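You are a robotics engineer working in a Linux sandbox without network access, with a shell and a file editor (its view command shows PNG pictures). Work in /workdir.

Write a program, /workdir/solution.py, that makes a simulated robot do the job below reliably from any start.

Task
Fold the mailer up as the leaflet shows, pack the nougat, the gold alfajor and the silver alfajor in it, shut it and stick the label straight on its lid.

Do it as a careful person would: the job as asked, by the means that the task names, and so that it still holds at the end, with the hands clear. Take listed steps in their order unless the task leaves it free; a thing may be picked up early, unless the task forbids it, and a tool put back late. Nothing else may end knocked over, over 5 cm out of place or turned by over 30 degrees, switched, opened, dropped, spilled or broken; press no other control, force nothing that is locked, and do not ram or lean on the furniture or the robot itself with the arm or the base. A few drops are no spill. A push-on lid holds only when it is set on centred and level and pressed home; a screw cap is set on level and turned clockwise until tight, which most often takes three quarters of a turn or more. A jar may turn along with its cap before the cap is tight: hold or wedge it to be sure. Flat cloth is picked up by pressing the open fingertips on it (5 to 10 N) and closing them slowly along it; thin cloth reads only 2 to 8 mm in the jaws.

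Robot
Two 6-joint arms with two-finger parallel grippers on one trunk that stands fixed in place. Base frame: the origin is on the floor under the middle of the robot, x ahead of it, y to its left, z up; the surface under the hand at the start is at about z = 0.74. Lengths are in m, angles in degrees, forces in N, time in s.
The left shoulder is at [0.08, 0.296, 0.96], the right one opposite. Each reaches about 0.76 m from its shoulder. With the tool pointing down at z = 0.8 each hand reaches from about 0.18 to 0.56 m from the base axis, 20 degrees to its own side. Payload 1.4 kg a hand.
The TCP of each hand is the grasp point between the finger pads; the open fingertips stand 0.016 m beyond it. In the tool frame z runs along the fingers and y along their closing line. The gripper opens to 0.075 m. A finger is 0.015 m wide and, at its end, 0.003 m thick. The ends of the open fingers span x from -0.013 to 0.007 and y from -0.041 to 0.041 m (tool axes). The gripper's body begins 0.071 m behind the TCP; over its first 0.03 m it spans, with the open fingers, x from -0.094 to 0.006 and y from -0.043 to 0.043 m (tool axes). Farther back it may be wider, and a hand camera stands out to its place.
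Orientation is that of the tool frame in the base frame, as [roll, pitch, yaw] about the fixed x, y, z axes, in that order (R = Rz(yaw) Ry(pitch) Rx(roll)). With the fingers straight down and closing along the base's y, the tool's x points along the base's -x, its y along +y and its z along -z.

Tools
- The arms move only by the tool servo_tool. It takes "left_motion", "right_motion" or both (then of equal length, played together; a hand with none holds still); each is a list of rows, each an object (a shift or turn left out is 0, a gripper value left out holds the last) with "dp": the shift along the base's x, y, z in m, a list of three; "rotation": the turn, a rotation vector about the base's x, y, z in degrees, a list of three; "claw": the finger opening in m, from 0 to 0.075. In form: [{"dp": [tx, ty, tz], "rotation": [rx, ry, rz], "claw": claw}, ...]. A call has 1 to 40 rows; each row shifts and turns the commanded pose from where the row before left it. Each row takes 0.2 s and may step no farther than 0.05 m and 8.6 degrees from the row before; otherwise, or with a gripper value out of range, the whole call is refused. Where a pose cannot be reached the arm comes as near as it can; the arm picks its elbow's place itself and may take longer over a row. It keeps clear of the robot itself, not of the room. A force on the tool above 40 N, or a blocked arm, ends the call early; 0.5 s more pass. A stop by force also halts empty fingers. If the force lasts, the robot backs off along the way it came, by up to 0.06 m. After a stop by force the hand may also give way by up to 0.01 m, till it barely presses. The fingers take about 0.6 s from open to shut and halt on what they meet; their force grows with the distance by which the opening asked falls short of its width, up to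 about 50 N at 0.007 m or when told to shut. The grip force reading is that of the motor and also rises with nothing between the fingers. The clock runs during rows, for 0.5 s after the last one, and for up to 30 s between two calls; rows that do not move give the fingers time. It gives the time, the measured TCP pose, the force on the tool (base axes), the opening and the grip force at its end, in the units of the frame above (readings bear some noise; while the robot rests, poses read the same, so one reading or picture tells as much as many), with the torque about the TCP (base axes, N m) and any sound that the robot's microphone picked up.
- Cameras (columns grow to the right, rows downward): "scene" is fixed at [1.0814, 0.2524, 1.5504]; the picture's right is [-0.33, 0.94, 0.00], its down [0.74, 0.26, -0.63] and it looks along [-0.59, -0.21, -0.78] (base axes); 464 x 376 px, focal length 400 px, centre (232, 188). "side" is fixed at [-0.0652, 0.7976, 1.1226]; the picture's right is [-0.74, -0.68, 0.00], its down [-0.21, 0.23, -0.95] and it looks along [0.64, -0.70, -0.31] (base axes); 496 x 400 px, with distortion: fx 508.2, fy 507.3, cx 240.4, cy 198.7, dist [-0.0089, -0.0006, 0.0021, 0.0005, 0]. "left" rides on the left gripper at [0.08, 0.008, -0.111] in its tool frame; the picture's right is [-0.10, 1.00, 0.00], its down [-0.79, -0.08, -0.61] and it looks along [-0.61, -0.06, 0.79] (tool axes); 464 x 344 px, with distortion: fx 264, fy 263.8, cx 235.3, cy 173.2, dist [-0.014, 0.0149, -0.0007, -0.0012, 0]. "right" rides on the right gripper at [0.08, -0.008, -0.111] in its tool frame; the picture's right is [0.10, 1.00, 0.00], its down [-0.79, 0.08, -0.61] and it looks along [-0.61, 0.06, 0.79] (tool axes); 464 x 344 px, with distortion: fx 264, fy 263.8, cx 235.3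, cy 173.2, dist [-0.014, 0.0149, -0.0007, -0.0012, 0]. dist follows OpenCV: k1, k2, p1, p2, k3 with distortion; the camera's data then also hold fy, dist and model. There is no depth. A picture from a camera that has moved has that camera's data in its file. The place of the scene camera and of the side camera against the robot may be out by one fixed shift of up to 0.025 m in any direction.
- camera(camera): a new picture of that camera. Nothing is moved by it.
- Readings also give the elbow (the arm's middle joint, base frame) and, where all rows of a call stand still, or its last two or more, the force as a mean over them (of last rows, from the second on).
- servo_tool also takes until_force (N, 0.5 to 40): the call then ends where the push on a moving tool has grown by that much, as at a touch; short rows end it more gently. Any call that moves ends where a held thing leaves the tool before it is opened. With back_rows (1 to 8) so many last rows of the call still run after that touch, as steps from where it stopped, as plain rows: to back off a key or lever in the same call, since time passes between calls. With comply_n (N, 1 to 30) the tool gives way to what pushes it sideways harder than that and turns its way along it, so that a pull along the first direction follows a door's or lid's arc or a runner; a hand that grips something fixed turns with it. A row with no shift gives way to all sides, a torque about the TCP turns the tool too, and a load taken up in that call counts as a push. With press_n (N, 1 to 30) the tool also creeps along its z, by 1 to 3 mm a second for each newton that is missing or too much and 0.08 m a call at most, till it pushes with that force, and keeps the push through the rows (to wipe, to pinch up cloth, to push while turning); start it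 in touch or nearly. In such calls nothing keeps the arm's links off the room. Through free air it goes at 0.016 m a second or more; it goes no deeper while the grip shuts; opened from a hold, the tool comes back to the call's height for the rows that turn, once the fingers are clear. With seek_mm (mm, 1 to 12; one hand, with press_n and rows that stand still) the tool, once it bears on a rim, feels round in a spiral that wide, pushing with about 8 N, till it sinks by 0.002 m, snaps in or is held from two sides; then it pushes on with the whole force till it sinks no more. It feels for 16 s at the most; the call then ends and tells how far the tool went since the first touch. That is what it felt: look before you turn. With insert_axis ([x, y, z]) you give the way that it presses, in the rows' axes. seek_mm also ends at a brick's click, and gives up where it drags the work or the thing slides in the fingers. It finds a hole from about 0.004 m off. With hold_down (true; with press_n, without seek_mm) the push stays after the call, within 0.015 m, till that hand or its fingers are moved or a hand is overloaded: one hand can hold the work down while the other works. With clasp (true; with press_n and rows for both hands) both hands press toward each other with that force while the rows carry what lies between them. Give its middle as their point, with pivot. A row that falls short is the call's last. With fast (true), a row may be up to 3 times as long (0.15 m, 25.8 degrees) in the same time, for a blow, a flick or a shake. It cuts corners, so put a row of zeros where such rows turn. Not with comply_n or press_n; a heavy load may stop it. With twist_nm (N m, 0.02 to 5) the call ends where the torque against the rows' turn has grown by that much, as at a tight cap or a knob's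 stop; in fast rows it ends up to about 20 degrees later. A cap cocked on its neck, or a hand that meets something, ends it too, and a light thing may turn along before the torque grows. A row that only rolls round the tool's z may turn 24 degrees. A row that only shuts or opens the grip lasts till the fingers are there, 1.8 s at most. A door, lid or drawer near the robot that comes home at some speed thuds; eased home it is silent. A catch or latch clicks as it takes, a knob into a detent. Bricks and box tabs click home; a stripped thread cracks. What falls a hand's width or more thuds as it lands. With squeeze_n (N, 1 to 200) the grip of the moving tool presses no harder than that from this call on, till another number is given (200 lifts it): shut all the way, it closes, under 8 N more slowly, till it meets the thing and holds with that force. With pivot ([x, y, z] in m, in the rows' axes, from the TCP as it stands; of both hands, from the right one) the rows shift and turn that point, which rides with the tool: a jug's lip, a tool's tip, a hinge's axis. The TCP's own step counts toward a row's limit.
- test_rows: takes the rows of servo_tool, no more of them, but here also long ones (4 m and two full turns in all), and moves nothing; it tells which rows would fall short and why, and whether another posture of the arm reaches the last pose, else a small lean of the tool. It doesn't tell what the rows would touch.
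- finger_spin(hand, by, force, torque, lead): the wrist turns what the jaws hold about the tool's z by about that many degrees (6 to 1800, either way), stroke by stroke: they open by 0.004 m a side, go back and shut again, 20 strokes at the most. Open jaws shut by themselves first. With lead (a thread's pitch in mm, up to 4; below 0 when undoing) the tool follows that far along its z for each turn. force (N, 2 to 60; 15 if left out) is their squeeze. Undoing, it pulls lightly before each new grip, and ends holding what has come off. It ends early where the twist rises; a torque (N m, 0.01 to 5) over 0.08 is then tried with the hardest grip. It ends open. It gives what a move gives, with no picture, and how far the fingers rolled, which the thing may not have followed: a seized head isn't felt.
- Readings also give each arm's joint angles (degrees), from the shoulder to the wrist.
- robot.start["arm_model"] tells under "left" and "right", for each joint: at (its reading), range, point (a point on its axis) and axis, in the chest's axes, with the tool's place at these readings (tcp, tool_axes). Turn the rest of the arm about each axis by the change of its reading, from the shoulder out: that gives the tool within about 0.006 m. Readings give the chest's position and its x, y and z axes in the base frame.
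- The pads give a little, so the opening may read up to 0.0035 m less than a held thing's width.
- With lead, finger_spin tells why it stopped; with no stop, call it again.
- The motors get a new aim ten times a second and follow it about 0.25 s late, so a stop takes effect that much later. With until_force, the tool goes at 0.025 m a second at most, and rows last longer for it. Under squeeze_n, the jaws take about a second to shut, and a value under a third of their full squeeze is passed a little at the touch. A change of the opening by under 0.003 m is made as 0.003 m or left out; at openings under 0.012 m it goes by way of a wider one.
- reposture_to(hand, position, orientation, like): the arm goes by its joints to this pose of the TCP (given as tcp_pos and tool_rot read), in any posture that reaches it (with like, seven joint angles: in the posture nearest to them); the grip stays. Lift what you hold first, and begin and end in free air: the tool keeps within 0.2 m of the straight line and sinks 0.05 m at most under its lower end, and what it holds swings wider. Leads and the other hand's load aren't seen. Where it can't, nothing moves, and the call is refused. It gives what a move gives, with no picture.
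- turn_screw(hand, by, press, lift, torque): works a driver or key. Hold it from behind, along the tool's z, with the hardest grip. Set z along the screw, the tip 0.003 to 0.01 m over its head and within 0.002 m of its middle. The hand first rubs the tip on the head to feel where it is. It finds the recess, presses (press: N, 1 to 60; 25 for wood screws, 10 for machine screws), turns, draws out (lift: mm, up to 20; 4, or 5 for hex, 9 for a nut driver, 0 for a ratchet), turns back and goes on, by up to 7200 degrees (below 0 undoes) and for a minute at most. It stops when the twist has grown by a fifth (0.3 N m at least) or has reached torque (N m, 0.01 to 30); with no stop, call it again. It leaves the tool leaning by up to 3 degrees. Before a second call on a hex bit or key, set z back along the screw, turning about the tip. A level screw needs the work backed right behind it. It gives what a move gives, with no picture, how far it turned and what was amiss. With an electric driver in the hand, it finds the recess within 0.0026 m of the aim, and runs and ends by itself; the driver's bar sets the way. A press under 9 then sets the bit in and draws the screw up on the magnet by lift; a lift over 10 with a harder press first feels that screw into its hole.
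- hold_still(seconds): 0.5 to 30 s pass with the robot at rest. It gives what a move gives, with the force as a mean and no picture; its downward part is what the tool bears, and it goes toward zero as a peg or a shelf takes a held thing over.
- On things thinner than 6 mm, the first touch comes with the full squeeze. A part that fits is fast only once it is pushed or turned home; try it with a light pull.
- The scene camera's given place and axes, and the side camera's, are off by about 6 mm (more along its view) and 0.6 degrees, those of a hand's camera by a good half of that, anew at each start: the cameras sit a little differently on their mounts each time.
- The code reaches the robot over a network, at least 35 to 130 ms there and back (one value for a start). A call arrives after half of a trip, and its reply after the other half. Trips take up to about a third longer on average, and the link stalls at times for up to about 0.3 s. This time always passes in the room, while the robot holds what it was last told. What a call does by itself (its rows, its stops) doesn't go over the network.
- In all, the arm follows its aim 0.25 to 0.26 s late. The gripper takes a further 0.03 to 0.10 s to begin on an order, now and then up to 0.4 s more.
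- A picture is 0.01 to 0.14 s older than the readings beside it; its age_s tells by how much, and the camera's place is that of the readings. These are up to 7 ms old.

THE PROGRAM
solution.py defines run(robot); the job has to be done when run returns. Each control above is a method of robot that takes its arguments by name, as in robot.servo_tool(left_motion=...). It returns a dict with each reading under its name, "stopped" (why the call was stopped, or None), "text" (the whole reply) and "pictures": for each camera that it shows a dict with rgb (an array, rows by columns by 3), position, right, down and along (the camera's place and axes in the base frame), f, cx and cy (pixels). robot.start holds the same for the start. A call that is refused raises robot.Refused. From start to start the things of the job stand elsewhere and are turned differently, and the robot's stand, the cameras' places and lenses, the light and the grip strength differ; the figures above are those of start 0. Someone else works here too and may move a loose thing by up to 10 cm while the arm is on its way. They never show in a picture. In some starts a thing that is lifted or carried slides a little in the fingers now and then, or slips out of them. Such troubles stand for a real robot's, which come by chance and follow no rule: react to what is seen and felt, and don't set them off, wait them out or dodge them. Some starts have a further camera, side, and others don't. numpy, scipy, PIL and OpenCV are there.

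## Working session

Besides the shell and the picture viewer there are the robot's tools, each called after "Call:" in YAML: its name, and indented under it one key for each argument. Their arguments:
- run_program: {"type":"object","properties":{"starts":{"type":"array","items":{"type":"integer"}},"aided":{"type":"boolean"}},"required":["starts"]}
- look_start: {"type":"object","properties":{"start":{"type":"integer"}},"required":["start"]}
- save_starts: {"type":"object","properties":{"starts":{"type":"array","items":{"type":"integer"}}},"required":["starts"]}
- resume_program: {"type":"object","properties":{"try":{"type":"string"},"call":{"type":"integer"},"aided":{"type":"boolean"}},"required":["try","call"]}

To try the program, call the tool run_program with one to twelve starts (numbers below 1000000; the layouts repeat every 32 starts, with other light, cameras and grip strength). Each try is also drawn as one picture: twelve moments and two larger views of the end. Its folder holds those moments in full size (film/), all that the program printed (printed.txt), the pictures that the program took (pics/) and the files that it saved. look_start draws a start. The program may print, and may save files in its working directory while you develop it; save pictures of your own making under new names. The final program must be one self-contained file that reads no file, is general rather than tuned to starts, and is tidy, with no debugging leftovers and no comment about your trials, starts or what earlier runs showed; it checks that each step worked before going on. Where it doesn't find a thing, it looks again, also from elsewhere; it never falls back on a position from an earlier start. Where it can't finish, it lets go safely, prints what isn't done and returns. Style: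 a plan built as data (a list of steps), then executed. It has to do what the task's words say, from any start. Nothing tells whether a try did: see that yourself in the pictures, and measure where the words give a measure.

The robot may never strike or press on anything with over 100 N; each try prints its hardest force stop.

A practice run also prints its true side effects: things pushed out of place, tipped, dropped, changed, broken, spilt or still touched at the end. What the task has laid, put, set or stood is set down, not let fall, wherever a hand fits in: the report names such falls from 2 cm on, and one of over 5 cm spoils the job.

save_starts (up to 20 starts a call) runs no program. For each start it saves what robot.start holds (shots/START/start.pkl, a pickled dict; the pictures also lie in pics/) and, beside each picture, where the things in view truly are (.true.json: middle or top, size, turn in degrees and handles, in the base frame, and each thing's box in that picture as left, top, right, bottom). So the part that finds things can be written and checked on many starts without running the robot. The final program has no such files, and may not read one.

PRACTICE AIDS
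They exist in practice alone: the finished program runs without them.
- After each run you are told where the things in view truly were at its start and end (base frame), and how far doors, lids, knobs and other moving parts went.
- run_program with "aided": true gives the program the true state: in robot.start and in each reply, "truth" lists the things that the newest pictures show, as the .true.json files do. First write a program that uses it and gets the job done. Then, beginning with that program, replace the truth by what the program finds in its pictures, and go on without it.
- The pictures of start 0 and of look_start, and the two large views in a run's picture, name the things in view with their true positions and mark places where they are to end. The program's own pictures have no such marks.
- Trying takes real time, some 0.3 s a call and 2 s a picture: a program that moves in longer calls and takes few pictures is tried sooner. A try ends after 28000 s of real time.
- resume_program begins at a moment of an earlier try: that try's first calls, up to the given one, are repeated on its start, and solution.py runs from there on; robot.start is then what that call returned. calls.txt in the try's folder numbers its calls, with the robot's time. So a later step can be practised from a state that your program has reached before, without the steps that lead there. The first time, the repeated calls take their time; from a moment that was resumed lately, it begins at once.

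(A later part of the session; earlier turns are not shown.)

```bash
cd /workdir && cat src/g_job.py src/m_plan.py exp/drive.py exp/steps.py
```

```text
# ---------------------------------------------------------------- the job's state

class Thing:
    """A loose thing that is to be packed."""

    def __init__(self, frame, halves):
        self.frame, self.halves, self.round = frame, halves, halves[0] == halves[1]

    def fits(self, opening):
        return abs(opening - 2 * self.halves[1]) < 0.007


def lying(x, y, yaw):
    """The frame of the mailer on the table."""
    return pose(np.stack(np.broadcast_arrays(x, y, TABLE + CARD / 2), -1), rot(EZ, yaw))


class Job:
    """What is known of the mailer and the things round it, and the moves that every step needs."""

    SURE = 0.33

    def __init__(self, rig):
        self.rig, self.mailer, self.label, self.corner = rig, None, None, None
        self.fixtures = {"trunk": TRUNK}
        self.things, self.packed, self.kept, self.rounds = {}, {}, [], []

    def other(self, hand):
        return self.rig.left if hand is self.rig.right else self.rig.right

    def solids(self, ignored=()):
        """What stands on the table or lies in the box, as boxes by name."""
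        solids = {**self.fixtures, **{name: (thing.frame, thing.halves) for name, thing in self.things.items()},
                  **{name: (self.mailer.frame @ thing.frame, thing.halves) for name, thing in self.packed.items()}}
        return {name: solid for name, solid in solids.items() if name not in ignored}

    def inside(self, points):
        """How far points are from the table's near edge and its left end."""
        return np.minimum(points[..., 0] - self.corner[0], self.corner[1] - points[..., 1])

    def park(self):
        """Parks the hands that keep hold of nothing, and returns them."""
        free = [hand for hand in self.rig.hands.values() if hand not in self.kept]
        self.travel({hand: parked(hand) for hand in free if np.linalg.norm(gap(hand.goal, parked(hand).tool)) > 0.01})
        return free

    def views(self):
        return [self.rig.view(name) for name in self.rig.fixed[:1] + list(SIDES)]

    def seek(self, name, views, middle=TABLE_MIDDLE, halves=(0.33, 0.54)):
        """Takes the place of the label or a thing from these views. Tells whether they show it."""
        look, known = LOOKS[name], {**self.solids((name,)), **solids_of(self.mailer)}
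        views = [copy.deepcopy(view) for view in views]
        for view in views:
            view.hide_solids(solid for other, solid in known.items() if other not in ("trunk", "leaflet") and not other.startswith(name))
        score, top = spot(views, look, pose((*middle[:2], TABLE + look.top)), halves)
        show_find(self, name, score, top)  #dev
        if score > self.SURE and name == "label":
            self.label, self.fixtures["label feeder"] = top, (top @ pose((0.041, 0, -look.top / 2)), vec(0.06, 0.06, look.top / 2))
        elif score > self.SURE:
            self.things[name] = Thing(top @ pose(-EZ * look.top / 2), look.halves)
        return score > self.SURE

    def find(self, name):
        """Looks for the label or a thing where it last was, and failing that all over the table."""
        last = self.label if name == "label" else self.things[name].frame
        if not (self.seek(name, self.views(), last[:3, 3], (0.13, 0.13)) or self.seek(name, survey(self.rig, self.park()))):
            raise Unfinished(f"the {name} is not to be seen")

    def follow(self, motion):
        """Takes the mailer to have slid over the table with a hand."""
        frame = motion @ self.mailer.frame
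        self.mailer = Mailer(lying(*frame[:2, 3], yaw_of(frame)), self.mailer.angles)

    def look(self, unsure=None, shift=0.006, turn=2.0, reach=16):
        """Brings the mailer's place and creases up to date; unsure gives creases and the angles that they may have."""
        views = self.views()

        def fitted(mailer, *doubts):
            slack = {name: 2.5 for name in NAMES[1:] if abs(mailer[name]) > 1}
            for name, angles in (unsure or {}).items():
                expected, slack[name] = mailer[name], 8
                mailer = min((mailer.folded({name: angle}) for angle in [expected, *angles]),
                             key=lambda shape: mismatch(views, shape) + 3e-6 * abs(shape[name] - expected))
            return Fit([copy.copy(view) for view in views], mailer, *doubts[:2], slack).run(doubts[2])

        fit = fitted(self.mailer, shift, turn, reach)
        if fit.share() < 0.45:
            trace("  relocating", fit.agreement)  #dev
            fit = max(fit, fitted(relocated(views, self.mailer), 0.012, 4, 24), key=Fit.share)
        self.mailer = fit.mailer
        report(self, fit)  #dev
        return fit

    def travel(self, stops):
        """Takes the hands to these stops through free air, one after the other."""
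        waiting = list(stops)
        for _ in range(4):
            around = {**self.solids(), **solids_of(self.mailer)}
            for hand in waiting[:]:
                way = route(hand, stops[hand], self.other(hand), around)
                if way and self.rig.move({hand: way}, 0.25, free=True, jaws=hand.carries is None):
                    waiting.remove(hand)
            if not waiting:
                return
            aside = self.other(waiting[0])
            way = aside not in self.kept and route(aside, parked(aside), waiting[0], around)
            if way:
                self.rig.move({aside: way}, 0.25, free=True, jaws=aside.carries is None)
                waiting += [aside] if aside in stops and aside not in waiting else []
        raise Unfinished("no free way for the hands")

    def play(self, script, phases, speed, **options):
        """Runs the moments of these phases."""
        moments = [moment for moment in script if moment.phase in phases.split()]
        if phases in STEPWISE and len(moments) > 1:  #dev
            return all([self.play([moment], phases, speed, **options) for moment in moments])  #dev
        paths = {hand: [] for moment in moments for hand in moment.stops}
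        for moment in moments:
            for hand, path in paths.items():
                path.append(moment.stops.get(hand, path[-1] if path else hand.held()))
        done = self.rig.move(paths, speed, **options)
        show_move(self, phases, paths)  #dev
        return done

    def plan(self, action):
        """The best way of doing an action: its tightness, its parameters and its hands."""
        plans = []
        for way in action.ways(self):
            plans.append((*choose(lambda p: judge(action.script(self, p, *way), self.solids(action.ignores), self.kept), action.ranges(self, *way)), way))
            if plans[-1][1] < 0.65:
                break
        cost, worst, p, way = min(plans, key=lambda plan: plan[0])
        show_plan(self, action, plans, cost, worst, p, way)  #dev
        return worst, p, way

    def approach(self, action):
        """Plans an action, takes the hands to its start and looks again, until the plan still holds. Returns its script and its way."""
        for _ in range(4):
            worst, p, way = self.plan(action)
            if worst > 1.4:
                worst, p, way = self.plan(action)
            if worst > 1.4:
                raise Unfinished("the hands cannot get at it")
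            starts = action.script(self, p, *way)[0].stops
            idle = [hand for hand in self.rig.hands.values() if hand not in starts and hand not in self.kept]
            self.travel({**{hand: parked(hand) for hand in idle if np.linalg.norm(gap(hand.goal, parked(hand).tool)) > 0.01}, **starts})
            action.look(self)
            script = action.script(self, p, *way)
            if all(np.linalg.norm(gap(hand.goal, stop.tool) * (1, 1, 1, 0.1, 0.1, 0.1)) < 0.028 for hand, stop in script[0].stops.items()):
                return script, way
        raise Unfinished("things do not stay where they were seen")


class Action:
    """A step of the plan. It is performed until it is done, in one of its ways and with parameters chosen from its ranges."""

    tries, ignores = 3, ()

    def ways(self, job):
        return [()]

    def look(self, job):
        job.look()

    def perform(self, job):
        script, way = job.approach(self)
        self.run(job, script, *way)


class Calibrate(Action):
    """Finds the flat blank and uses it as the measure for both arms and all cameras."""

    tries, glanced = 4, False

    def done(self, job):
        return bool(job.rounds) and np.linalg.norm(gap(job.rounds[-1][0], job.mailer.frame)[:3]) < 0.045

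    def perform(self, job):
        rig, hands = job.rig, list(job.rig.hands.values())
        if job.mailer is None:
            views, self.glanced = survey(rig, hands) if self.glanced else job.views(), True
            frame = find_blank(views, TABLE + CARD / 2)
            if frame is None:
                return
            job.mailer = Fit(views, Mailer(frame), 0.03, 5).run().mailer
        seen, blank = [], job.mailer
        for hand in hands:
            rig.move({job.other(hand): parked(job.other(hand))}, 0.25, free=True)
            seen.append(sightings(rig, hand, blank))
        rig.move({hand: parked(hand) for hand in hands}, 0.25, free=True)
        rounds = job.rounds[-1:] + [(blank.frame, seen[0] + seen[1])]
        found, frame, misfit = solve_offsets(rig, rounds) if min(map(len, seen)) >= 3 else (None, None, np.inf)
        if misfit > 3:
            job.mailer, job.rounds = None, []
            return
        for hand, (offset, change) in found.items():
            hand.offset, hand.mount, hand.calibrated = offset, hand.mount @ change, True
        job.mailer, job.rounds, rig.fixed_pose = Mailer(lying(*frame[:2, 3], yaw_of(frame))), rounds, {}
        view = rig.view(rig.fixed[0])
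        fit = Fit([view], job.mailer).run()
        trace(view.name, fit.agreement)  #dev
        rig.fixed_pose[view.name] = (view.pose, fit.covariance[-6:, -6:] * 0.3 + np.diag([0.0002] * 6) ** 2)
        tie_truth(job)  #dev


class Survey(Action):
    """Finds the label on its feeder, the things to pack, the leaflet and the table's edges."""

    def done(self, job):
        return job.label is not None and len(job.things) == 3

    def perform(self, job):
        views = survey(job.rig, job.park())
        for name in LOOKS:
            job.seek(name, views)
        for view in views:
            view.hide_solids(solid for name, solid in job.fixtures.items() if name == "label feeder")
        job.corner, leaflet = find_bounds(views)
        trace("bounds", job.corner, leaflet)  #dev
        job.fixtures["leaflet"] = (pose((*leaflet, TABLE), rot(EY, 27)) @ pose((0.05, -0.21, 0.15)), vec(0.05, 0.21, 0.15))


# ---------------------------------------------------------------- the plan

def span(side, *values):
    return sorted(SIDES[side] * value for value in values)


def front_ear(side):
    name, spot = side + " front ear", ((-0.108, -0.102, -0.095), span(side, 0.1, 0.108, 0.118))
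    return [Carry(name, None, spot, span(side, -50, 0, 20), (0, 25), {name: FULL_FOLD}, 72, Press("base", (-0.03, 0.04), (-0.2, 0.2)))]


def back_ear(side):
    name, spot = side + " back ear", ((0.075, 0.088, 0.105), span(side, 0.095, 0.1, 0.105))
    return [Pry(name, None, (0.075, 0.085, 0.098), (56, 46, 38), 40), Carry(name, None, spot, span(side, -135, -90, -45), (22, 32), {name: FULL_FOLD}, 72)]


def back_wall(peak, enough, keep):
    """The left hand raises the back wall by its ear."""
    spot = ((0.085, 0.095, 0.105), (0.098, 0.103, 0.11))
    return [Carry("left back ear", "left", spot, (-150, -45), (0,), {"back": peak, "left back ear": 88}, enough, keep=keep)]


def packing(name, side, place):
    return [Drag(name, side), Pick(name, side), Put(name, side, place)]


def plan():
    """The job's stages in their order, each with its steps."""
    return [
        ("find the mailer and the things round it", [Calibrate(), Survey()]),
        ("draw the blank within reach", [Slide(), Calibrate()]),
        ("fold the front wall up", [Pry("front", None, (0.025, 0.04, 0.06), (48, 40, 32), 33),
                                    Carry("front", None, ((-0.1, -0.09, -0.08), (-0.06, 0.06)), (-50, 0, 50), (22, 32), {"front": FULL_FOLD}, 72)]),
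        ("crease the ears", front_ear("left") + front_ear("right") + back_ear("right") + back_ear("left")),
        ("fold the back wall up", [Hold("right", Press("base", (-0.04, 0.03), (-0.22, -0.14))), *back_wall(62, 22, False), *back_wall(91, 80, True), Release("right")]),
        ("roll the right side wall in", [Roll("right"), Release("left")]),
        ("roll the left side wall in", [Keep("right"), Roll("left"), Shift("right"), Release("right")]),
        ("pack the nougat", packing("nougat", "left", (0.004, -0.036, 0))),
        ("pack the gold alfajor", packing("gold alfajor", "right", (0.004, 0.022, 0))),
        ("pack the silver alfajor", packing("silver alfajor", "right", (0.004, 0.022, 0.018))),
        ("crease the flap and the wings", [Keep("right", (-0.025, -0.015, 0), (30, 45, 55), [Flap.PEAK]), Shift("right"), Flap(), Release("right"), Wings()]),
        ("shut the lid", [Enter(), Tuck()]),
        ("stick the label on", [Peel(), Stick()]),
    ]


def execute(job, step):
    for _ in range(step.tries):
        if step.done(job):
            return
        step.perform(job)
    if not step.done(job):
        raise Unfinished(f"the step {type(step).__name__} did not work")
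FORCE=globals().get('FORCE',())
def run(robot):
    STEPS=all_steps()
    if FROM is None:
        job=Job(Rig(Counted(robot))); first=0
    else:
        job=load(robot,'/workdir/runs/%s_start%d/state_%s.pkl'%(FROM[0],start_number(),FROM[1])); first=globals().get('FIRST') or int(FROM[1])
    if globals().get('PARK'): job.park(); save(job,'parked')
    for k in range(first,min(UNTIL,len(STEPS))):
        WATCH[:]=[getattr(STEPS[k],'name','')]; trace('STEP',k,type(STEPS[k]).__name__)
        try:
            if k in FORCE: STEPS[k].done(job); STEPS[k].perform(job)
            execute(job,STEPS[k])
        except Unfinished as e: print('UNFINISHED',k,e); shots(job); break
        save(job,str(k+1))
def all_steps(): return [step for _,steps in plan() for step in steps]
```

```bash
cd /workdir && sed -n 1,250p src/h_fold.py
```

```text
# ---------------------------------------------------------------- holding the mailer

NO_FORCE = np.zeros(3)
TILT = 10.0


def tool_at(point, axes, spot):
    """The pose that puts a spot of the tool at a point."""
    return pose(point - turned(axes, spot), axes)


def section(height):
    """The corners of the shut fingers' cross section at that height over their tips."""
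    heights, *sizes = np.array(FINGER_SECTIONS)[::-1].T
    back, front, thick = (np.interp(TIP - height, heights, size) for size in sizes)
    return np.array(box_corners((back, front), (-thick, thick), (TIP - height,)))


def foremost(axes, direction, corners=section(0)):
    """The spot of the shut fingertips that stands out most in a direction."""
    reach = turned(np.swapaxes(axes, -1, -2), direction) @ corners.T
    weight = np.exp((reach - reach.max(-1, keepdims=True)) / 0.0005)
    return weight @ corners / weight.sum(-1, keepdims=True)


def on_panel(mailer, panel, u, v, w=0.0):
    return apply(mailer.poses()[INDEX[panel]], np.stack(np.broadcast_arrays(u, v, w), -1))


def scaled(amount, direction):
    return np.asarray(amount)[..., None] * direction


def stop_of(script, phase, hand):
    return next(moment.stops[hand] for moment in reversed(script) if moment.phase == phase and hand in moment.stops)


class Press:
    """Holds a flat panel down with the shut fingertips."""

    def __init__(self, panel, us, vs):
        self.panel, self.us, self.vs = panel, us, vs

    def ranges(self, hand):
        return {"hold u": self.us, "hold v": self.vs, "hold heading": (-140, 140), "hold pitch": (-10, 10, 50), "hold roll": (-35, 0, 35)}

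    def script(self, job, p, hand):
        """Where the hand starts, and the moments up to the hold."""
        mailer = job.mailer
        axes = facing(yaw_of(mailer.frame) + p["hold heading"], p["hold pitch"], p["hold roll"])
        point = on_panel(mailer, self.panel, p["hold u"], p["hold v"], CARD / 2)
        down = Stop(tool_at(point, axes, foremost(axes, -EZ)), 0.0, -10 * EZ)
        return down.but(EZ * 0.04, force=NO_FORCE), [Moment("hold", mailer, {hand: down})]

    def take(self, job, script, hand):
        down = stop_of(script, "hold", hand)
        job.rig.move({hand: down.but(EZ * 0.006, force=NO_FORCE)}, 0.08)
        job.rig.move({hand: [down.but(force=NO_FORCE), down]}, 0.03)

    def leave(self, job, script, hand):
        down = stop_of(script, "hold", hand).but(force=NO_FORCE)
        job.rig.move({hand: [down, down.but(EZ * 0.01), down.but(EZ * 0.04)]}, 0.08)


def bumping(job, outline, places, room):
    """The cost of sliding an outline of the mailer straight to each of these places (x, y, yaw), past the things on the table."""
    now = vec(*job.mailer.frame[:2, 3], yaw_of(job.mailer.frame))
    frames = lying(*np.moveaxis(now + np.multiply.outer((0, 0.3, 0.6, 1), places - now), -1, 0))
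    clear = distances(outline @ np.swapaxes(frames[..., :3, :3], -1, -2) + frames[..., None, :3, 3], job.solids(job.packed)).min(-2)
    return ((np.maximum(np.minimum(clear[0], room) - clear[1:], 0) / 0.005) ** 2).sum((0, 2))


class Slide(Action):
    """Drags the flat blank under the open fingertips to where both hands can fold it."""

    tries, PRESS = 6, 6.0
    PLACES = np.array(list(itertools.product(np.arange(0.35, 0.445, 0.01), np.arange(0.04, 0.235, 0.015), range(-12, 13, 4))))

    def costs(self, job, places):
        x, y, yaw = places.T
        corners = np.stack([apply(lying(*place), OUTLINES[0]) for place in places])
        handy = ((x - 0.385) / 0.025) ** 2 + (np.maximum(0.165 - y + 0.002 * yaw, 0) / 0.04) ** 2 + (np.maximum(y - 0.19, 0) / 0.03) ** 2 + (yaw / 8) ** 2
        return handy + (np.maximum(0.022 - job.inside(corners).min(1), 0) / 0.006) ** 2 + bumping(job, EDGE_POINT[::6], places, 0.02)

    def done(self, job):
        costs = self.costs(job, np.vstack([(*job.mailer.frame[:2, 3], yaw_of(job.mailer.frame)), self.PLACES]))
        self.goal = lying(*self.PLACES[costs[1:].argmin()])
        trace("slide", costs[0].round(1), costs[1:].min().round(1), self.PLACES[costs[1:].argmin()])  #dev
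        return costs[0] < costs.min() + 0.8

    def ways(self, job):
        return [(hand,) for hand in hands_for(job, None)]

    def ranges(self, job, hand):
        return {"heading": (-130, 130), "pitch": (0, 10, 45), "u": (0.0, 0.03, 0.035)}

    def script(self, job, p, hand):
        mailer, moved = job.mailer, Mailer(self.goal)
        axes, way = facing(yaw_of(mailer.frame) + p["heading"], p["pitch"]), gap(mailer.frame, self.goal)[:3]
        down = Stop(tool_at(on_panel(mailer, "base", p["u"], 0, CARD / 2), axes, vec(0.007, 0, TIP)), 0.07, -self.PRESS * EZ, spot=(0.007, 0, TIP))
        pulling = down.but(force=self.PRESS * (0.45 * way / max(np.linalg.norm(way), 0.02) - EZ))
        light, there = down.but(force=NO_FORCE), pulling.carried(self.goal @ inv(mailer.frame))
        before = [("start", light.but(EZ * 0.04)), ("down", light.but(EZ * 0.005)), ("press", light), ("press", down), ("drag", pulling)]
        after = [("drag", there), ("up", there.but(force=NO_FORCE)), ("up", there.but(EZ * 0.07, force=NO_FORCE))]
        return [Moment(phase, shape, {hand: stop}) for shape, stops in ((mailer, before), (moved, after)) for phase, stop in stops]

    def run(self, job, script, hand):
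        job.play(script, "down", 0.08)
        job.play(script, "press", 0.03)
        before = hand.tool()
        job.play(script, "drag", 0.03)
        job.follow(hand.tool() @ inv(before))
        job.play(script, "up", 0.08)
        job.look(shift=0.02, turn=5, reach=40)


# ---------------------------------------------------------------- folding

FULL_FOLD = 141.0
DWELL = 7.0


def set_after(peak):
    """The angle that a crease keeps after it was held at the peak."""
    return 0.63 * (peak - 10)


def outward(panel):
    return np.array(PANELS[panel][2] + (0,), float)


def hands_for(job, name):
    """The named hand, or both with the nearer one first."""
    hands = job.rig.hands
    return [hands[name]] if name else sorted(hands.values(), key=lambda hand: -hand.side * job.mailer.frame[1, 3])


def crease_heading(panel, flip):
    """The heading along a crease of the flat blank, with the panel on the hand's left (flip 1) or right."""
    out = outward(panel)
    return wrap(math.degrees(math.atan2(out[1], out[0])) - 90 * flip)


def flips(job, hand, panel):
    """The flips that the hand's wrist can turn to, the easier one first."""
    turn = {flip: abs(wrap(yaw_of(job.mailer.frame) + crease_heading(panel, flip) - bearing(hand, job.mailer.frame[:3, 3]))) for flip in (1, -1)}
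    return sorted((flip for flip in turn if turn[flip] < 130), key=turn.get)


def length_of(panel):
    """How far a panel reaches from its crease, without its tabs."""
    return (OUTLINES[INDEX[panel]] - CREASE_POINT[INDEX[panel]]).dot(outward(panel)).max() - 0.004 * panel.endswith("inner")


class Pry(Action):
    """Raises a panel off the table with one hand: a fingertip presses at the crease,
    the other finger's pad grips the panel's edge, and the hand rolls over. Part of the bend stays."""

    SQUEEZE, PRESS, tries = 7.0, 12.0, 8

    def __init__(self, panel, hand, along, rolls, enough):
        self.panel, self.hand, self.along, self.rolls, self.enough = panel, hand, along, rolls, enough
        self.slips = 0

    def done(self, job):
        return job.mailer[self.panel] > self.enough

    def ways(self, job):
        return [(hand, flip, roll) for roll in self.rolls for hand in hands_for(job, self.hand) for flip in flips(job, hand, self.panel)]

    def ranges(self, job, *way):
        return {"side": (-1, 1), "along": self.along, "pitch": (-12, 2, 14), "end pitch": (-25, 2, 40)}

    def script(self, job, p, hand, flip, roll):
        mailer, out, i = job.mailer, outward(self.panel), INDEX[self.panel]
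        frame, begin = mailer.frame[:3, :3], max(mailer[self.panel], 0)
        reach = length_of(self.panel) * math.cos(math.radians(begin))
        opening = min(0.075, reach + 0.009)
        spare = float(np.clip(opening - reach, 0.0045, 0.007))
        tilt = math.degrees(CARD / opening) + (1.2, 2.0, 0.6)[self.slips % 3] if begin < 5 else 0.0
        along = p["along"] * (np.sign(p["side"]) if self.panel == "front" else 1)
        pivot = apply(mailer.frame, CREASE_POINT[i] + scaled(along, np.abs(np.cross(out, EZ))) + out * (reach + spare - opening) + EZ * CARD / 2)

        def stop(angle, claw):
            pitch = p["pitch"] + (p["end pitch"] - p["pitch"]) * max(0.0, angle - 12) / (roll - 12)
            axes = frame @ rot(CREASE_AXIS[i], angle - tilt) @ facing(crease_heading(self.panel, flip), pitch)
            tip = np.stack(np.broadcast_arrays(np.clip(pitch * 0.002, -0.007, 0.007), -flip * claw / 2, TIP), -1)
            return Stop(tool_at(pivot, axes, tip), claw, -self.PRESS * EZ, ("all", "table"), tip)

        down, left = stop(0, opening), mailer.folded({self.panel: set_after(begin + roll)})
        off = stop(roll, opening).but(force=NO_FORCE)
        wide = stop(0, min(0.075, opening + 0.014 * (begin > 12))).but(force=NO_FORCE)
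        return [Moment("start", mailer, {hand: wide.but(EZ * 0.045, touch=(self.panel,))}), Moment("near", mailer, {hand: wide.but(EZ * 0.007)}),
                Moment("press", mailer, {hand: down.but(force=NO_FORCE)}), Moment("press", mailer, {hand: down}),
                *(Moment("roll", mailer.folded({self.panel: begin + angle}), {hand: stop(angle, opening - spare - 0.002)}) for angle in np.linspace(0, roll, 6)[1:]),
                Moment("leave", left, {hand: off}), Moment("leave", left, {hand: off.but(EZ * 0.012)}),
                Moment("leave", left, {hand: stop(roll / 2, opening).but(EZ * 0.05, force=NO_FORCE)})]

    def run(self, job, script, hand, flip, roll):
        rig = job.rig
        opening = stop_of(script, "press", hand).claw
        empty = opening - 0.021
        job.play(script, "near", 0.08)
        rig.settle([hand], 0.001, 2)
        job.play(script, "press", 0.03)
        rig.grip(hand, empty, squeeze_n=self.SQUEEZE)
        trace("  opening", hand.opening, opening)  #dev
        self.slips += 1
        if hand.opening > empty + 0.003:
            job.play(script, "roll", 0.08, jaws=False)
            if hand.opening > empty + 0.003:
                rig.wait(4.0)
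                job.mailer, self.slips = script[-1].mailer, self.slips - 1
            trace("  opening", hand.opening)  #dev
            rig.grip(hand, opening, squeeze_n=200)
            job.play(script, "leave", 0.1)
        else:
            rig.move({hand: [hand.held().but(force=NO_FORCE), script[0].stops[hand]]}, 0.08, squeeze_n=200)
        job.look({self.panel: range(0, 50, 8)}, shift=0.01)


def pinching(shape, panel, u, v, aim, flip):
    """The tool's pose with the fingers on either face of a panel. Their tips are at (u, v) of the blank, and they point along aim in it."""
    axes = rot(EZ, aim) @ np.array([flip * EY, flip * EZ, EX]).T
    return shape.poses()[INDEX[panel]] @ tool_at(np.stack(np.broadcast_arrays(u, v, 0.0), -1), axes, EZ * TIP)


def shapes_between(one, other, step=22.0):
    count = max(1, math.ceil(np.abs(other.angles - one.angles).sum() / step))
    return [Mailer(one.frame, one.angles + (other.angles - one.angles) * k / count) for k in range(1, count + 1)]


class Carry(Action):
    """Pinches a raised panel and carries it round until the creases have the angles of the peak, then eases it back.
    The other hand holds the mailer, or else this one presses it down."""

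    MARGIN, tries = 0.009, 3

    def __init__(self, panel, hand, spot, aims, lags, peak, enough, holds=None, keep=False):
        self.panel, self.hand, self.spot, self.aims, self.lags, self.keep = panel, hand, spot, aims, lags, keep
        self.peak, self.holds, self.enough, self.crease = peak, holds, enough, next(iter(peak))

    def done(self, job):
        return job.mailer[self.crease] > self.enough

    def ways(self, job):
        return [(hand, flip, lag) for lag in self.lags for hand in hands_for(job, self.hand) for flip in (1, -1)]
```

```bash
cd /workdir && sed -n 251,500p src/h_fold.py
```

```text
    def ranges(self, job, hand, flip, lag):
        return {"u": self.spot[0], "v": self.spot[1], "aim": self.aims, **(self.holds.ranges(job.other(hand)) if self.holds else {})}

    def rest(self, mailer):
        return mailer.folded({name: max(set_after(angle), mailer[name]) for name, angle in self.peak.items()})

    def script(self, job, p, hand, flip, lag):
        mailer, rest, i = job.mailer, self.rest(job.mailer), INDEX[self.panel]
        taken, peak = mailer.folded({self.panel: mailer[self.panel] + lag}), mailer.folded(self.peak)
        radius = (np.stack(np.broadcast_arrays(p["u"], p["v"], 0.0), -1) - CREASE_POINT[i]) @ outward(self.panel)
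        force = NO_FORCE if self.holds else -6 * EZ
        hinge = INDEX[self.crease]
        anchor, axis = apply(mailer.poses()[hinge], CREASE_POINT[hinge]), mailer.poses()[hinge, :3, :3] @ CREASE_AXIS[hinge]

        def grip(shape):
            tool = pinching(shape, self.panel, p["u"], p["v"], p["aim"], flip)
            foot = anchor + scaled((tool[..., :3, 3] - anchor) @ axis, axis)
            return Stop(tool, 0.0, force, (self.panel,), turned(np.swapaxes(tool[..., :3, :3], -1, -2), foot - tool[..., :3, 3]))

        near, far = radius * math.sin(math.radians(lag)), length_of(self.panel) * math.sin(math.radians(lag))
        around = grip(taken).but(scaled((near + far) / -2, taken.poses()[i, :3, 2]), claw=far - near + 2 * self.MARGIN + CARD, force=NO_FORCE)
        loose = grip(rest).but(claw=2 * self.MARGIN, force=NO_FORCE)
        clear = length_of(self.panel) - radius + 0.012 if self.lags[0] else 0.045
        start, hold = {hand: around.back(clear)}, []
        if self.holds:
            start[job.other(hand)], hold = self.holds.script(job, p, job.other(hand))
        there = [Moment("start", mailer, start), *hold, Moment("around", mailer, {hand: around}),
                 Moment("shut", taken, {hand: grip(taken).but(force=NO_FORCE)}), Moment("fold", taken, {hand: grip(taken)}),
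                 *(Moment("fold", shape, {hand: grip(shape)}) for shape in shapes_between(taken, peak))]
        if self.keep:
            return there + [Moment("keep", peak, {hand: grip(peak).but(force=-10 * EZ)})]
        return there + [*(Moment("ease", shape, {hand: grip(shape)}) for shape in shapes_between(peak, rest, 35)),
                        Moment("ease", rest, {hand: loose.but(claw=0.0)}), Moment("leave", rest, {hand: loose}), Moment("leave", rest, {hand: loose.back(clear)})]

    def run(self, job, script, hand, flip, lag):
        rig = job.rig
        if self.holds:
            self.holds.take(job, script, job.other(hand))
        job.play(script, "around", 0.06)
        job.play(script, "shut", 0.02)
        rig.grip(hand, 0.0)
        trace("  opening", hand.opening)  #dev
        caught = 0.001 < hand.opening < 0.005
        if not caught:
            rig.move({hand: [stop_of(script, "around", hand), script[0].stops[hand]]}, 0.08)
        elif self.keep:
            job.play(script, "fold", 0.08)
            job.play(script, "keep", 0.05)
            job.kept.append(hand)
        else:
            job.play(script, "fold", 0.08)
            rig.wait(DWELL)
            show_move(job, "dwell", [hand])  #dev
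            job.play(script, "ease", 0.1)
            rig.grip(hand, 2 * self.MARGIN)
            job.play(script, "leave", 0.08)
        if caught:
            job.mailer = script[-1].mailer
        if self.holds:
            self.holds.leave(job, script, job.other(hand))
        job.look({name: () if caught else range(0, 100, 10) for name in self.peak}, shift=0.015, turn=4, reach=32)


class Roll(Action):
    """Rolls a side strip over the ears. The hand that keeps hold tips the mailer so that a fingertip gets under the strip.
    With the jaws open, one tip then backs the outer wall and the other takes the inner wall round. The jaws bring the tabs
    over their slots, and the gripper's body presses on the wall till they click home."""

    tries = 3

    def __init__(self, side):
        self.side, self.s, self.clicked = side, SIDES[side], False
        self.parts = tuple(f"{side} {part}" for part in ("outer", "top", "inner", "front ear", "back ear"))

    def done(self, job):
        return self.clicked

    def ways(self, job):
        return [(job.rig.hands[self.side], tilt) for tilt in ((22, 30, 14) if job.mailer[self.parts[0]] < 30 else (0,))]

    def ranges(self, job, hand, tilt):
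        return {"low u": (-0.012, 0.01, 0.025), "u": (0.025, 0.03, 0.032), "low pitch": (0, 25, 50), "pitch": (42, 45, 47),
                "low roll": (35, 48, 60), "roll": (30, 45, 50)}

    def script(self, job, p, hand, tilt):
        mailer, s, keeper = job.mailer, self.s, job.other(hand)
        outer, top, inner, *ears = self.parts
        opposite = keeper.name + " outer"

        def section_of(shape, panel, v, w):
            """A point of the strip: how far inside the outer wall's crease, and how high."""
            _, v, z = apply(inv(mailer.frame), shape.point(panel, 0, s * v, w))
            return vec(HALF_WIDTH - s * v, z)

        def stop(backing, folding, force=(0, 0), low=""):
            """From the places of both fingertips, in the same terms."""
            (a, z), (across, up) = np.moveaxis((backing + folding) / 2, -1, 0), np.moveaxis(folding - backing, -1, 0)
            axes = rot(EX, -s * np.degrees(np.arctan2(up, across))) @ facing(0, p[low + "pitch"])
            point = np.stack(np.broadcast_arrays(p[low + "u"], s * (HALF_WIDTH - a), z), -1)
            return Stop(mailer.frame @ tool_at(point, axes, vec(0.004, 0, TIP)), np.hypot(across, up),
                        mailer.frame[:3, :3] @ vec(0, -s * force[0], force[1]), self.parts)

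        def shape(wall, fold=0):
            return mailer.folded({outer: wall, top: max(mailer[top], min(fold, 90)), inner: max(mailer[inner], fold - 90),
                                  **{ear: max(mailer[ear], wall) for ear in ears}})

        def slant(degrees):
            return np.stack([np.cos(np.radians(degrees)), np.sin(np.radians(degrees))], -1)

        def tipped(phase, wall, angle, v, w):
            """The mailer tipped about its opposite crease, with the shut fingers beside a point of the strip."""
            motion = turn_about(apply(mailer.frame, CREASE_POINT[INDEX[opposite]]), mailer.frame[:3, 0], s * angle)
            state = shape(wall).folded({opposite: max(mailer[opposite], angle)}).moved(motion)
            tip = section_of(state, inner, v, w)
            return Moment(phase, state, {hand: stop(tip - 0.002 * slant(p["low roll"]), tip, low="low "), keeper: keeper.held().carried(motion)})

        def over(phase, fold, v, share, clear, force):
            """The folding tip on the inner wall, and the backing tip that far from the outer wall."""
            state, way = shape(90, fold), slant(p["roll"] * share)
            tip = section_of(state, inner, v, -0.0015)
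            return Moment(phase, state, {hand: stop(tip - way * (tip[0] + clear) / way[..., :1], tip, force * slant(-fold))})

        begin = max(mailer[outer], 0)
        beside = tipped("tip", begin, tilt, 0.255, -0.015)
        upright, locked = shape(88), shape(90, 180).folded({"front": 90})
        tip = section_of(upright, inner, 0.205, -0.0015)
        shut = stop(vec(-0.0015, 0.034), vec(0.0083, 0.034)).but(claw=0.0)
        return [Moment("start", mailer, {hand: beside.stops[hand].but(touch=())}), beside, tipped("under", begin, tilt, 0.205, -0.022),
                tipped("under", begin, tilt, 0.198, -0.006), tipped("lift", max(begin, 25), tilt / 2, 0.2, -0.005),
                tipped("lift", max(begin, 55), 0, 0.203, -0.004), Moment("push", upright, {hand: stop(tip - 0.05 * slant(p["roll"]), tip, (2, 0))}),
                over("roll", 45, 0.205, 0.85, 0.016, 3.5), over("roll", 90, 0.21, 0.5, 0.012, 3.5), over("roll", 115, 0.213, 0.3, 0.008, 3.0),
                over("roll", 140, 0.208, 0.1, 0.004, 2.0), over("close", 158, 0.199, 0, 0.002, 1.0), over("close", 178, 0.187, 0, 0.0015, 0),
                Moment("shut", locked, {hand: shut.but(EZ * 0.022)}), Moment("down", locked, {hand: shut}),
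                Moment("leave", locked, {hand: shut.but(claw=0.026)}), Moment("leave", locked, {hand: shut.but(EZ * 0.055, claw=0.026)})]

    def run(self, job, script, hand, tilt):
        rig = job.rig
        job.play(script, "tip under lift push roll", 0.06)
        save(job, "r" + self.side[0])  #dev
        for _ in range(8):
            job.play(script, "close shut", 0.02, squeeze_n=10)
            rig.grip(hand, 0.0, squeeze_n=4)
            show_move(job, "sq %.4f %.0f" % (hand.opening, hand.squeeze), [hand])  #dev
            if hand.opening < 0.007:
                break
            if hand.opening < 0.0108 and hand.squeeze < 15:
                self.clicked = self.press_home(job, hand, stop_of(script, "down", hand).but(-EZ * 0.012, spot=(0.006, 0, -0.071)))
                if self.clicked:
                    break
            rig.insist({hand: Stop(hand.goal)}, 0.04, jaws=False)
            rig.insist({hand: stop_of(script, "roll", hand)}, 0.04)
        rig.insist({hand: Stop(hand.goal)}, 0.04, jaws=False)
        rig.grip(hand, 0.026, squeeze_n=200)
        job.play(script, "leave", 0.08)
        job.mailer = script[-1].mailer if self.clicked else job.mailer
        job.look(shift=0.01, turn=3, reach=24)

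    def press_home(self, job, hand, down):
        """The ears give way only slowly, so the push is kept up till the click and for a while after it."""
        rig, clicks = job.rig, job.rig.clicks
        rig.insist({hand: down.but(force=-24 * EZ)}, 0.04, jaws=False)
        for _ in range(10):
            rig.wait(3.0)
            show_move(job, "press %.0f %s" % (hand.squeeze, hand.wrench[:3]), [hand])  #dev
            if rig.clicks > clicks:
                rig.wait(8.0)
                show_move(job, "home", [hand])  #dev
                return True
        return False


class Hold(Action):
    """One hand keeps a flat panel pressed down."""

    def __init__(self, side, press):
        self.side, self.press = side, press

    def done(self, job):
        return job.rig.hands[self.side] in job.kept

    def ways(self, job):
        return [(job.rig.hands[self.side],)]

    def ranges(self, job, hand):
        return self.press.ranges(hand)

    def script(self, job, p, hand):
        start, hold = self.press.script(job, p, hand)
        return [Moment("start", job.mailer, {hand: start}), *hold, Moment("later", job.mailer.folded({"back": 90}), hold[-1].stops)]

    def run(self, job, script, hand):
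        self.press.take(job, script, hand)
        job.kept.append(hand)


class Release(Action):
    """A hand that has kept hold lets go."""

    def __init__(self, side):
        self.side = side

    def done(self, job):
        return job.rig.hands[self.side] not in job.kept

    def perform(self, job):
        hand, rig = job.rig.hands[self.side], job.rig
        job.kept.remove(hand)
        rig.move({hand: Stop(hand.goal)}, 0.05)
        rig.grip(hand, hand.opening + 0.016)
        rig.move({hand: Stop(hand.goal).but(EZ * 0.06)}, 0.08)
        show_move(job, "release", [hand])  #dev
        job.look({"back": range(50, 95, 8)})


class Keep(Action):
    """One hand pinches a finished side wall and keeps the mailer pressed down, clear of the folds that are to come."""

    def __init__(self, side, us=(-0.025, -0.005, 0.015), pitches=(10, 30, 50), later=()):
        self.side, self.us, self.pitches, self.later = side, us, pitches, later

    def done(self, job):
        return job.rig.hands[self.side] in job.kept

    def ways(self, job):
        return [(job.rig.hands[self.side],)]

    def ranges(self, job, hand):
        return {"u": self.us, "pitch": self.pitches}

    def script(self, job, p, hand):
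        frame, axes = job.mailer.frame, facing(0, p["pitch"])
        point = np.stack(np.broadcast_arrays(p["u"], hand.side * (HALF_WIDTH - 0.0034), 0.042), -1)
        foot = turned(np.swapaxes(axes, -1, -2), -0.042 * EZ) + EZ * TIP
        around = Stop(frame @ tool_at(point, axes, EZ * TIP), 0.03, touch=Roll(self.side).parts, spot=foot)
        keeping = {hand: around.but(claw=0.009, force=-10 * EZ)}
        return [Moment("start", job.mailer, {hand: around.but(EZ * 0.055)}), Moment("around", job.mailer, {hand: around}),
                Moment("keep", job.mailer, keeping), *(Moment("later", job.mailer.folded(folds), keeping) for folds in self.later)]

    def run(self, job, script, hand):
        job.play(script, "around", 0.08)
        job.rig.grip(hand, 0.0)
        job.play(script, "keep", 0.05, jaws=False)
        job.kept.append(hand)
```

```bash
cd /workdir && cat src/i_pack.py src/k_label.py
```

```text
# ---------------------------------------------------------------- packing

GENTLE = 3.5


class Drag(Action):
    """Draws a thing that lies too far off nearer, under a fingertip."""

    tries, PRESS = 6, 3.5
    WAYS = np.array([rot(EZ, turn) @ EX * length for turn in range(0, 360, 20) for length in (0.04, 0.08, 0.12)])

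    def __init__(self, name, side):
        self.name, self.side, self.ignores = name, side, (name,)

    def done(self, job):
        return job.plan(Pick(self.name, self.side))[0] < 0.7

    def ways(self, job):
        return [(job.rig.hands[self.side],)]

    def ranges(self, job, hand):
        return {"turn": (-100, 100), "lean": (10, 35, 64)}

    def look(self, job):
        job.find(self.name)

    def way(self, job, hand):
        """The shift that leaves the thing best within reach and clear of all else."""
        thing = job.things[self.name]
        path = thing.frame[:3, 3] + np.multiply.outer((0, 0.33, 0.67, 1), self.WAYS)
        clear = distances(path, {**job.solids(self.ignores), **solids_of(job.mailer)}).min(-1) - thing.halves[0]
        reach = np.linalg.norm((path[-1] - hand.chain.points[0])[:, :2], axis=1)
        cost = ((reach - 0.43) / 0.1) ** 2 + (np.maximum(0.09 - clear[-1], 0) / 0.04) ** 2 + (np.maximum(0.06 - job.inside(path[-1]), 0) / 0.01) ** 2
        return self.WAYS[np.argmin(cost + 100 * (clear < np.minimum(clear[0], 0.015) - 0.001).any(0))]

    def script(self, job, p, hand):
        thing = job.things[self.name]
        top = apply(thing.frame, EZ * thing.halves[2])
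        way = self.way(job, hand)
        axes = rot(rot(EZ, bearing(hand, top)) @ EY, -p["lean"]) @ facing(bearing(hand, top) + p["turn"])
        down = Stop(tool_at(top, axes, foremost(axes, -EZ)), 0.0, -self.PRESS * EZ)
        pulling = down.but(force=self.PRESS * (0.5 * unit(way) - EZ))
        there = pulling.but(way)
        stops = [("start", down.but(EZ * 0.05, force=NO_FORCE)), ("near", down.but(EZ * 0.008, force=NO_FORCE)), ("press", down.but(force=NO_FORCE)),
                 ("press", down), ("drag", pulling), ("drag", there), ("leave", there.but(force=NO_FORCE)), ("leave", there.but(EZ * 0.06, force=NO_FORCE))]
        return [Moment(phase, job.mailer, {hand: stop}) for phase, stop in stops]

    def run(self, job, script, hand):
        job.play(script, "near", 0.08)
        job.rig.settle([hand], 0.0015, 2)
        job.play(script, "press", 0.02)
        job.play(script, "drag", 0.04)
        job.play(script, "leave", 0.08)
        job.find(self.name)


class Pick(Action):
    """Takes a thing off the table with a gentle grip."""

    tries = 3

    def __init__(self, name, side):
        self.name, self.side, self.ignores = name, side, (name,)

    def done(self, job):
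        return job.rig.hands[self.side].carries is not None

    def ways(self, job):
        return [(job.rig.hands[self.side],)]

    def ranges(self, job, hand):
        return {"turn": (-110, 110), "pitch": (24, 34, 38)}

    def look(self, job):
        job.find(self.name)

    def script(self, job, p, hand):
        thing = job.things[self.name]
        centre = thing.frame[:3, 3]
        heading = bearing(hand, centre) + p["turn"]
        axes = facing(heading if thing.round else heading + wrap(yaw_of(thing.frame) - heading, 180), p["pitch"])
        tool = tool_at(centre, axes, vec(-0.002, 0, TIP - 0.004))
        tool[..., 2, 3] = tool_at(EZ * (centre[2] - thing.halves[2] + 0.003), axes, vec(0.007, 0, TIP))[..., 2, 3]
        around = Stop(tool, min(0.075, 2 * thing.halves[1] + 0.024), touch=("table",))
        held = around.but(claw=2 * thing.halves[1])
        stops = [("start", around.but(EZ * 0.06)), ("near", around.but(EZ * 0.022)), ("around", around), ("lift", held.but(EZ * 0.01)), ("lift", held.but(EZ * 0.1))]
        return [Moment(phase, job.mailer, {hand: stop}) for phase, stop in stops]

    def run(self, job, script, hand):
        thing, rig = job.things[self.name], job.rig
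        job.play(script, "near", 0.08)
        rig.settle([hand], 0.0015, 2)
        job.play(script, "around", 0.04)
        rig.grip(hand, 0.0, squeeze_n=GENTLE)
        grip = inv(hand.tool()) @ thing.frame
        grip[1, 3] = 0
        trace("  opening", hand.opening, hand.squeeze)  #dev
        if thing.fits(hand.opening):
            job.play(script, "lift", 0.08, jaws=False)
        if thing.fits(hand.opening):
            hand.carries, hand.grip = job.things.pop(self.name), grip
        else:
            rig.grip(hand, 0.075, squeeze_n=200)
            rig.move({hand: script[0].stops[hand]}, 0.08)


class Put(Action):
    """Sets the thing that a hand carries down in the box."""

    tries = 1

    def __init__(self, name, side, place):
        self.name, self.side, self.place = name, side, place

    def done(self, job):
        return job.rig.hands[self.side].carries is None

    def ways(self, job):
        return [(job.rig.hands[self.side],)]

    def ranges(self, job, hand):
        taken = math.degrees(math.acos(-hand.grip[2, 2]))
        return {"heading": (-20, 0, 20) if hand.carries.round else (-4, 0, 4), "pitch": (taken - 8, taken, taken + 8), "roll": (-10, 0, 10)}

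    def script(self, job, p, hand):
        thing, frame = hand.carries, job.mailer.frame
        axes = facing(yaw_of(frame) + p["heading"], p["pitch"], p["roll"])
        sunk = np.abs((axes @ hand.grip[:3, :3])[..., 2, :]) @ thing.halves
        tool = tool_at(apply(frame, self.place) + scaled(sunk + CARD / 2 + 0.002, EZ), axes, hand.grip[:3, 3])
        down = Stop(tool, 2 * thing.halves[1], touch=("base", *job.packed))
        loose, out = down.but(claw=down.claw + 0.008), apply(frame, (-0.01, 0.5 * self.place[1], 0.105)) - apply(frame, self.place)
        stops = [("start", down.but(out)), ("down", down.but(EZ * 0.05)), ("down", down.but(EZ * 0.012)), ("set", down),
                 ("leave", loose.but(EZ * 0.025)), ("leave", loose.but(out))]
        return [Moment(phase, job.mailer, {hand: stop}) for phase, stop in stops[:4] + [("open", loose)] + stops[4:]]

    def run(self, job, script, hand):
        thing, rig = hand.carries, job.rig
        job.play(script, "down", 0.06, jaws=False)
        rig.settle([hand], 0.0015, 2)
        job.play(script, "set", 0.03, jaws=False)
        place = hand.tool() @ hand.grip
        rig.grip(hand, stop_of(script, "open", hand).claw, squeeze_n=200)
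        thing.frame = inv(job.mailer.frame) @ pose((*place[:2, 3], TABLE + CARD + self.place[2] + thing.halves[2]), rot(EZ, yaw_of(place)))
        job.packed[self.name], hand.carries = thing, None
        job.play(script, "leave", 0.06)


# ---------------------------------------------------------------- the label



def label_place(mailer, turn):
    """The label's frame on the lid; its x points from the end that the fingers hold to the far one."""
    return mailer.frame @ pose((0.002, -0.021, HEIGHT + CARD / 2), rot(EZ, turn))


def dab(job, place, along, p, opening=0.0):
    """A hand presses the label on with its fingertips."""
    axes = facing(yaw_of(job.mailer.frame) + p["heading"], p["pitch"], p["roll"])
    spot = vec(0.007, 0, TIP) if opening else foremost(axes, -EZ)
    return Stop(tool_at(apply(place, EX * along), axes, spot), opening, -6 * EZ, ("lid",), spot)


def laying(job, p, hand, grip, turn):
    """The moments in which a label, held with this grip, is laid on the lid and held down while the fingers leave it."""
    place, other = label_place(job.mailer, turn), job.other(hand)
    held = Stop(place @ turn_about(EX * LABEL_LENGTH / 2, EY, p["slope"]) @ np.linalg.inv(grip), 0.0, touch=("lid", "front"))
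    loose, down = held.but(EZ * 0.004, claw=0.008), dab(job, place, LABEL_LENGTH / 2 - 0.012, p)
    light = down.but(force=NO_FORCE)
    stops = [("start", {hand: held.but(EZ * 0.025), other: light.but(EZ * 0.075)}), ("near", {hand: held.but(EZ * 0.01), other: light.but(EZ * 0.02)}),
             ("lay", {hand: held}), ("press", {other: light}), ("press", {other: down}), ("loose", {hand: loose}), ("out", {hand: loose.back(0.045)}),
             ("leave", {other: light}), ("leave", {other: light.but(EZ * 0.04)})]
    return [Moment(phase, job.mailer, stop) for phase, stop in stops]


LAYING_RANGES = {"slope": (6, 8, 22), "heading": (-140, 140), "pitch": (-10, 10, 45), "roll": (-35, 0, 35)}


class Peel(Action):
    """Pinches the end of the label that juts out from the feeder, with a grip that also serves to lay it, and peels it off."""

    tries, OPENING, BITE = 3, 0.022, 0.018
    name = "label"  #dev

    def done(self, job):
        return any(hand.carries == "label" for hand in job.rig.hands.values())

    def ways(self, job):
        return [(hand, flip, turn) for hand in (job.rig.right, job.rig.left) for turn in (0, 180) for flip in (1, -1)]

    def ranges(self, job, *way):
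        return {"aim": (-92, 92), "dip": (6, 8, 20), "v": (-0.015, 0, 0.015), **LAYING_RANGES}

    def held(self, p, flip, dip):
        """The tool's pose in the label's frame."""
        tip = np.stack(np.broadcast_arrays(self.BITE - LABEL_LENGTH / 2 - 0.007 * np.abs(np.sin(np.radians(p["aim"]))), p["v"], 0), -1)
        return tool_at(tip, rot(EZ, p["aim"]) @ rot(EY, dip) @ np.array([flip * EY, flip * EZ, EX]).T, EZ * TIP)

    def script(self, job, p, hand, flip, turn):
        around = Stop(job.label @ self.held(p, flip, p["dip"]), self.OPENING, touch=("label feeder",))
        shut, along = around.but(claw=0.0), job.label[:3, 0]
        stops = [("start", around.but(-along * 0.03)), ("around", around), ("shut", shut), ("peel", shut.but(EZ * 0.06))]
        return [Moment(phase, job.mailer, {hand: stop}) for phase, stop in stops] + \
            [Moment("later", job.mailer, moment.stops) for moment in laying(job, p, hand, np.linalg.inv(self.held(p, flip, 0 * p["dip"])), turn)[2::2]]

    def run(self, job, script, hand, flip, turn):
        rig = job.rig
        job.play(script, "around", 0.04)
        rig.settle([hand], 0.001, 2)
        job.play(script, "shut", 0.02)
        rig.grip(hand, 0.0)
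        shots(job)  #dev
        grip = inv(hand.tool()) @ job.label
        flat = np.array([unit(grip[:3, 0] * (1, 0, 1)), np.cross(flip * EY, unit(grip[:3, 0] * (1, 0, 1))), flip * EY]).T
        hand.carries, hand.grip = "label", pose(grip[:3, 3] * (1, 0, 1), flat)
        save(job, "gripped")  #dev
        PEEL(job, hand)  #dev


class Stick(Action):
    """Lays the label on the lid. The other hand holds its far end down while the fingers let go of the near one."""

    tries = 1
    name = "label"  #dev

    def done(self, job):
        return not any(hand.carries for hand in job.rig.hands.values())

    def ways(self, job):
        return [(hand, turn) for hand in job.rig.hands.values() if hand.carries for turn in (0, 180)]

    def ranges(self, job, *way):
        return LAYING_RANGES

    def script(self, job, p, hand, turn):
        return laying(job, p, hand, hand.grip, turn)

    def run(self, job, script, hand, turn):
        rig = job.rig
        shots(job)  #dev
        job.play(script, "near", 0.06)
        rig.settle([hand], 0.001, 3)
        job.play(script, "lay", 0.02)
        shots(job)  #dev
        job.play(script, "press", 0.03)
        rig.wait(1.0)
        shots(job)  #dev
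        job.play(script, "loose", 0.02)
        shots(job)  #dev
        job.play(script, "out", 0.03)
        shots(job)  #dev
        hand.carries, job.label = None, label_place(job.mailer, turn)
        job.play(script, "leave", 0.06)
        shots(job)  #dev
```

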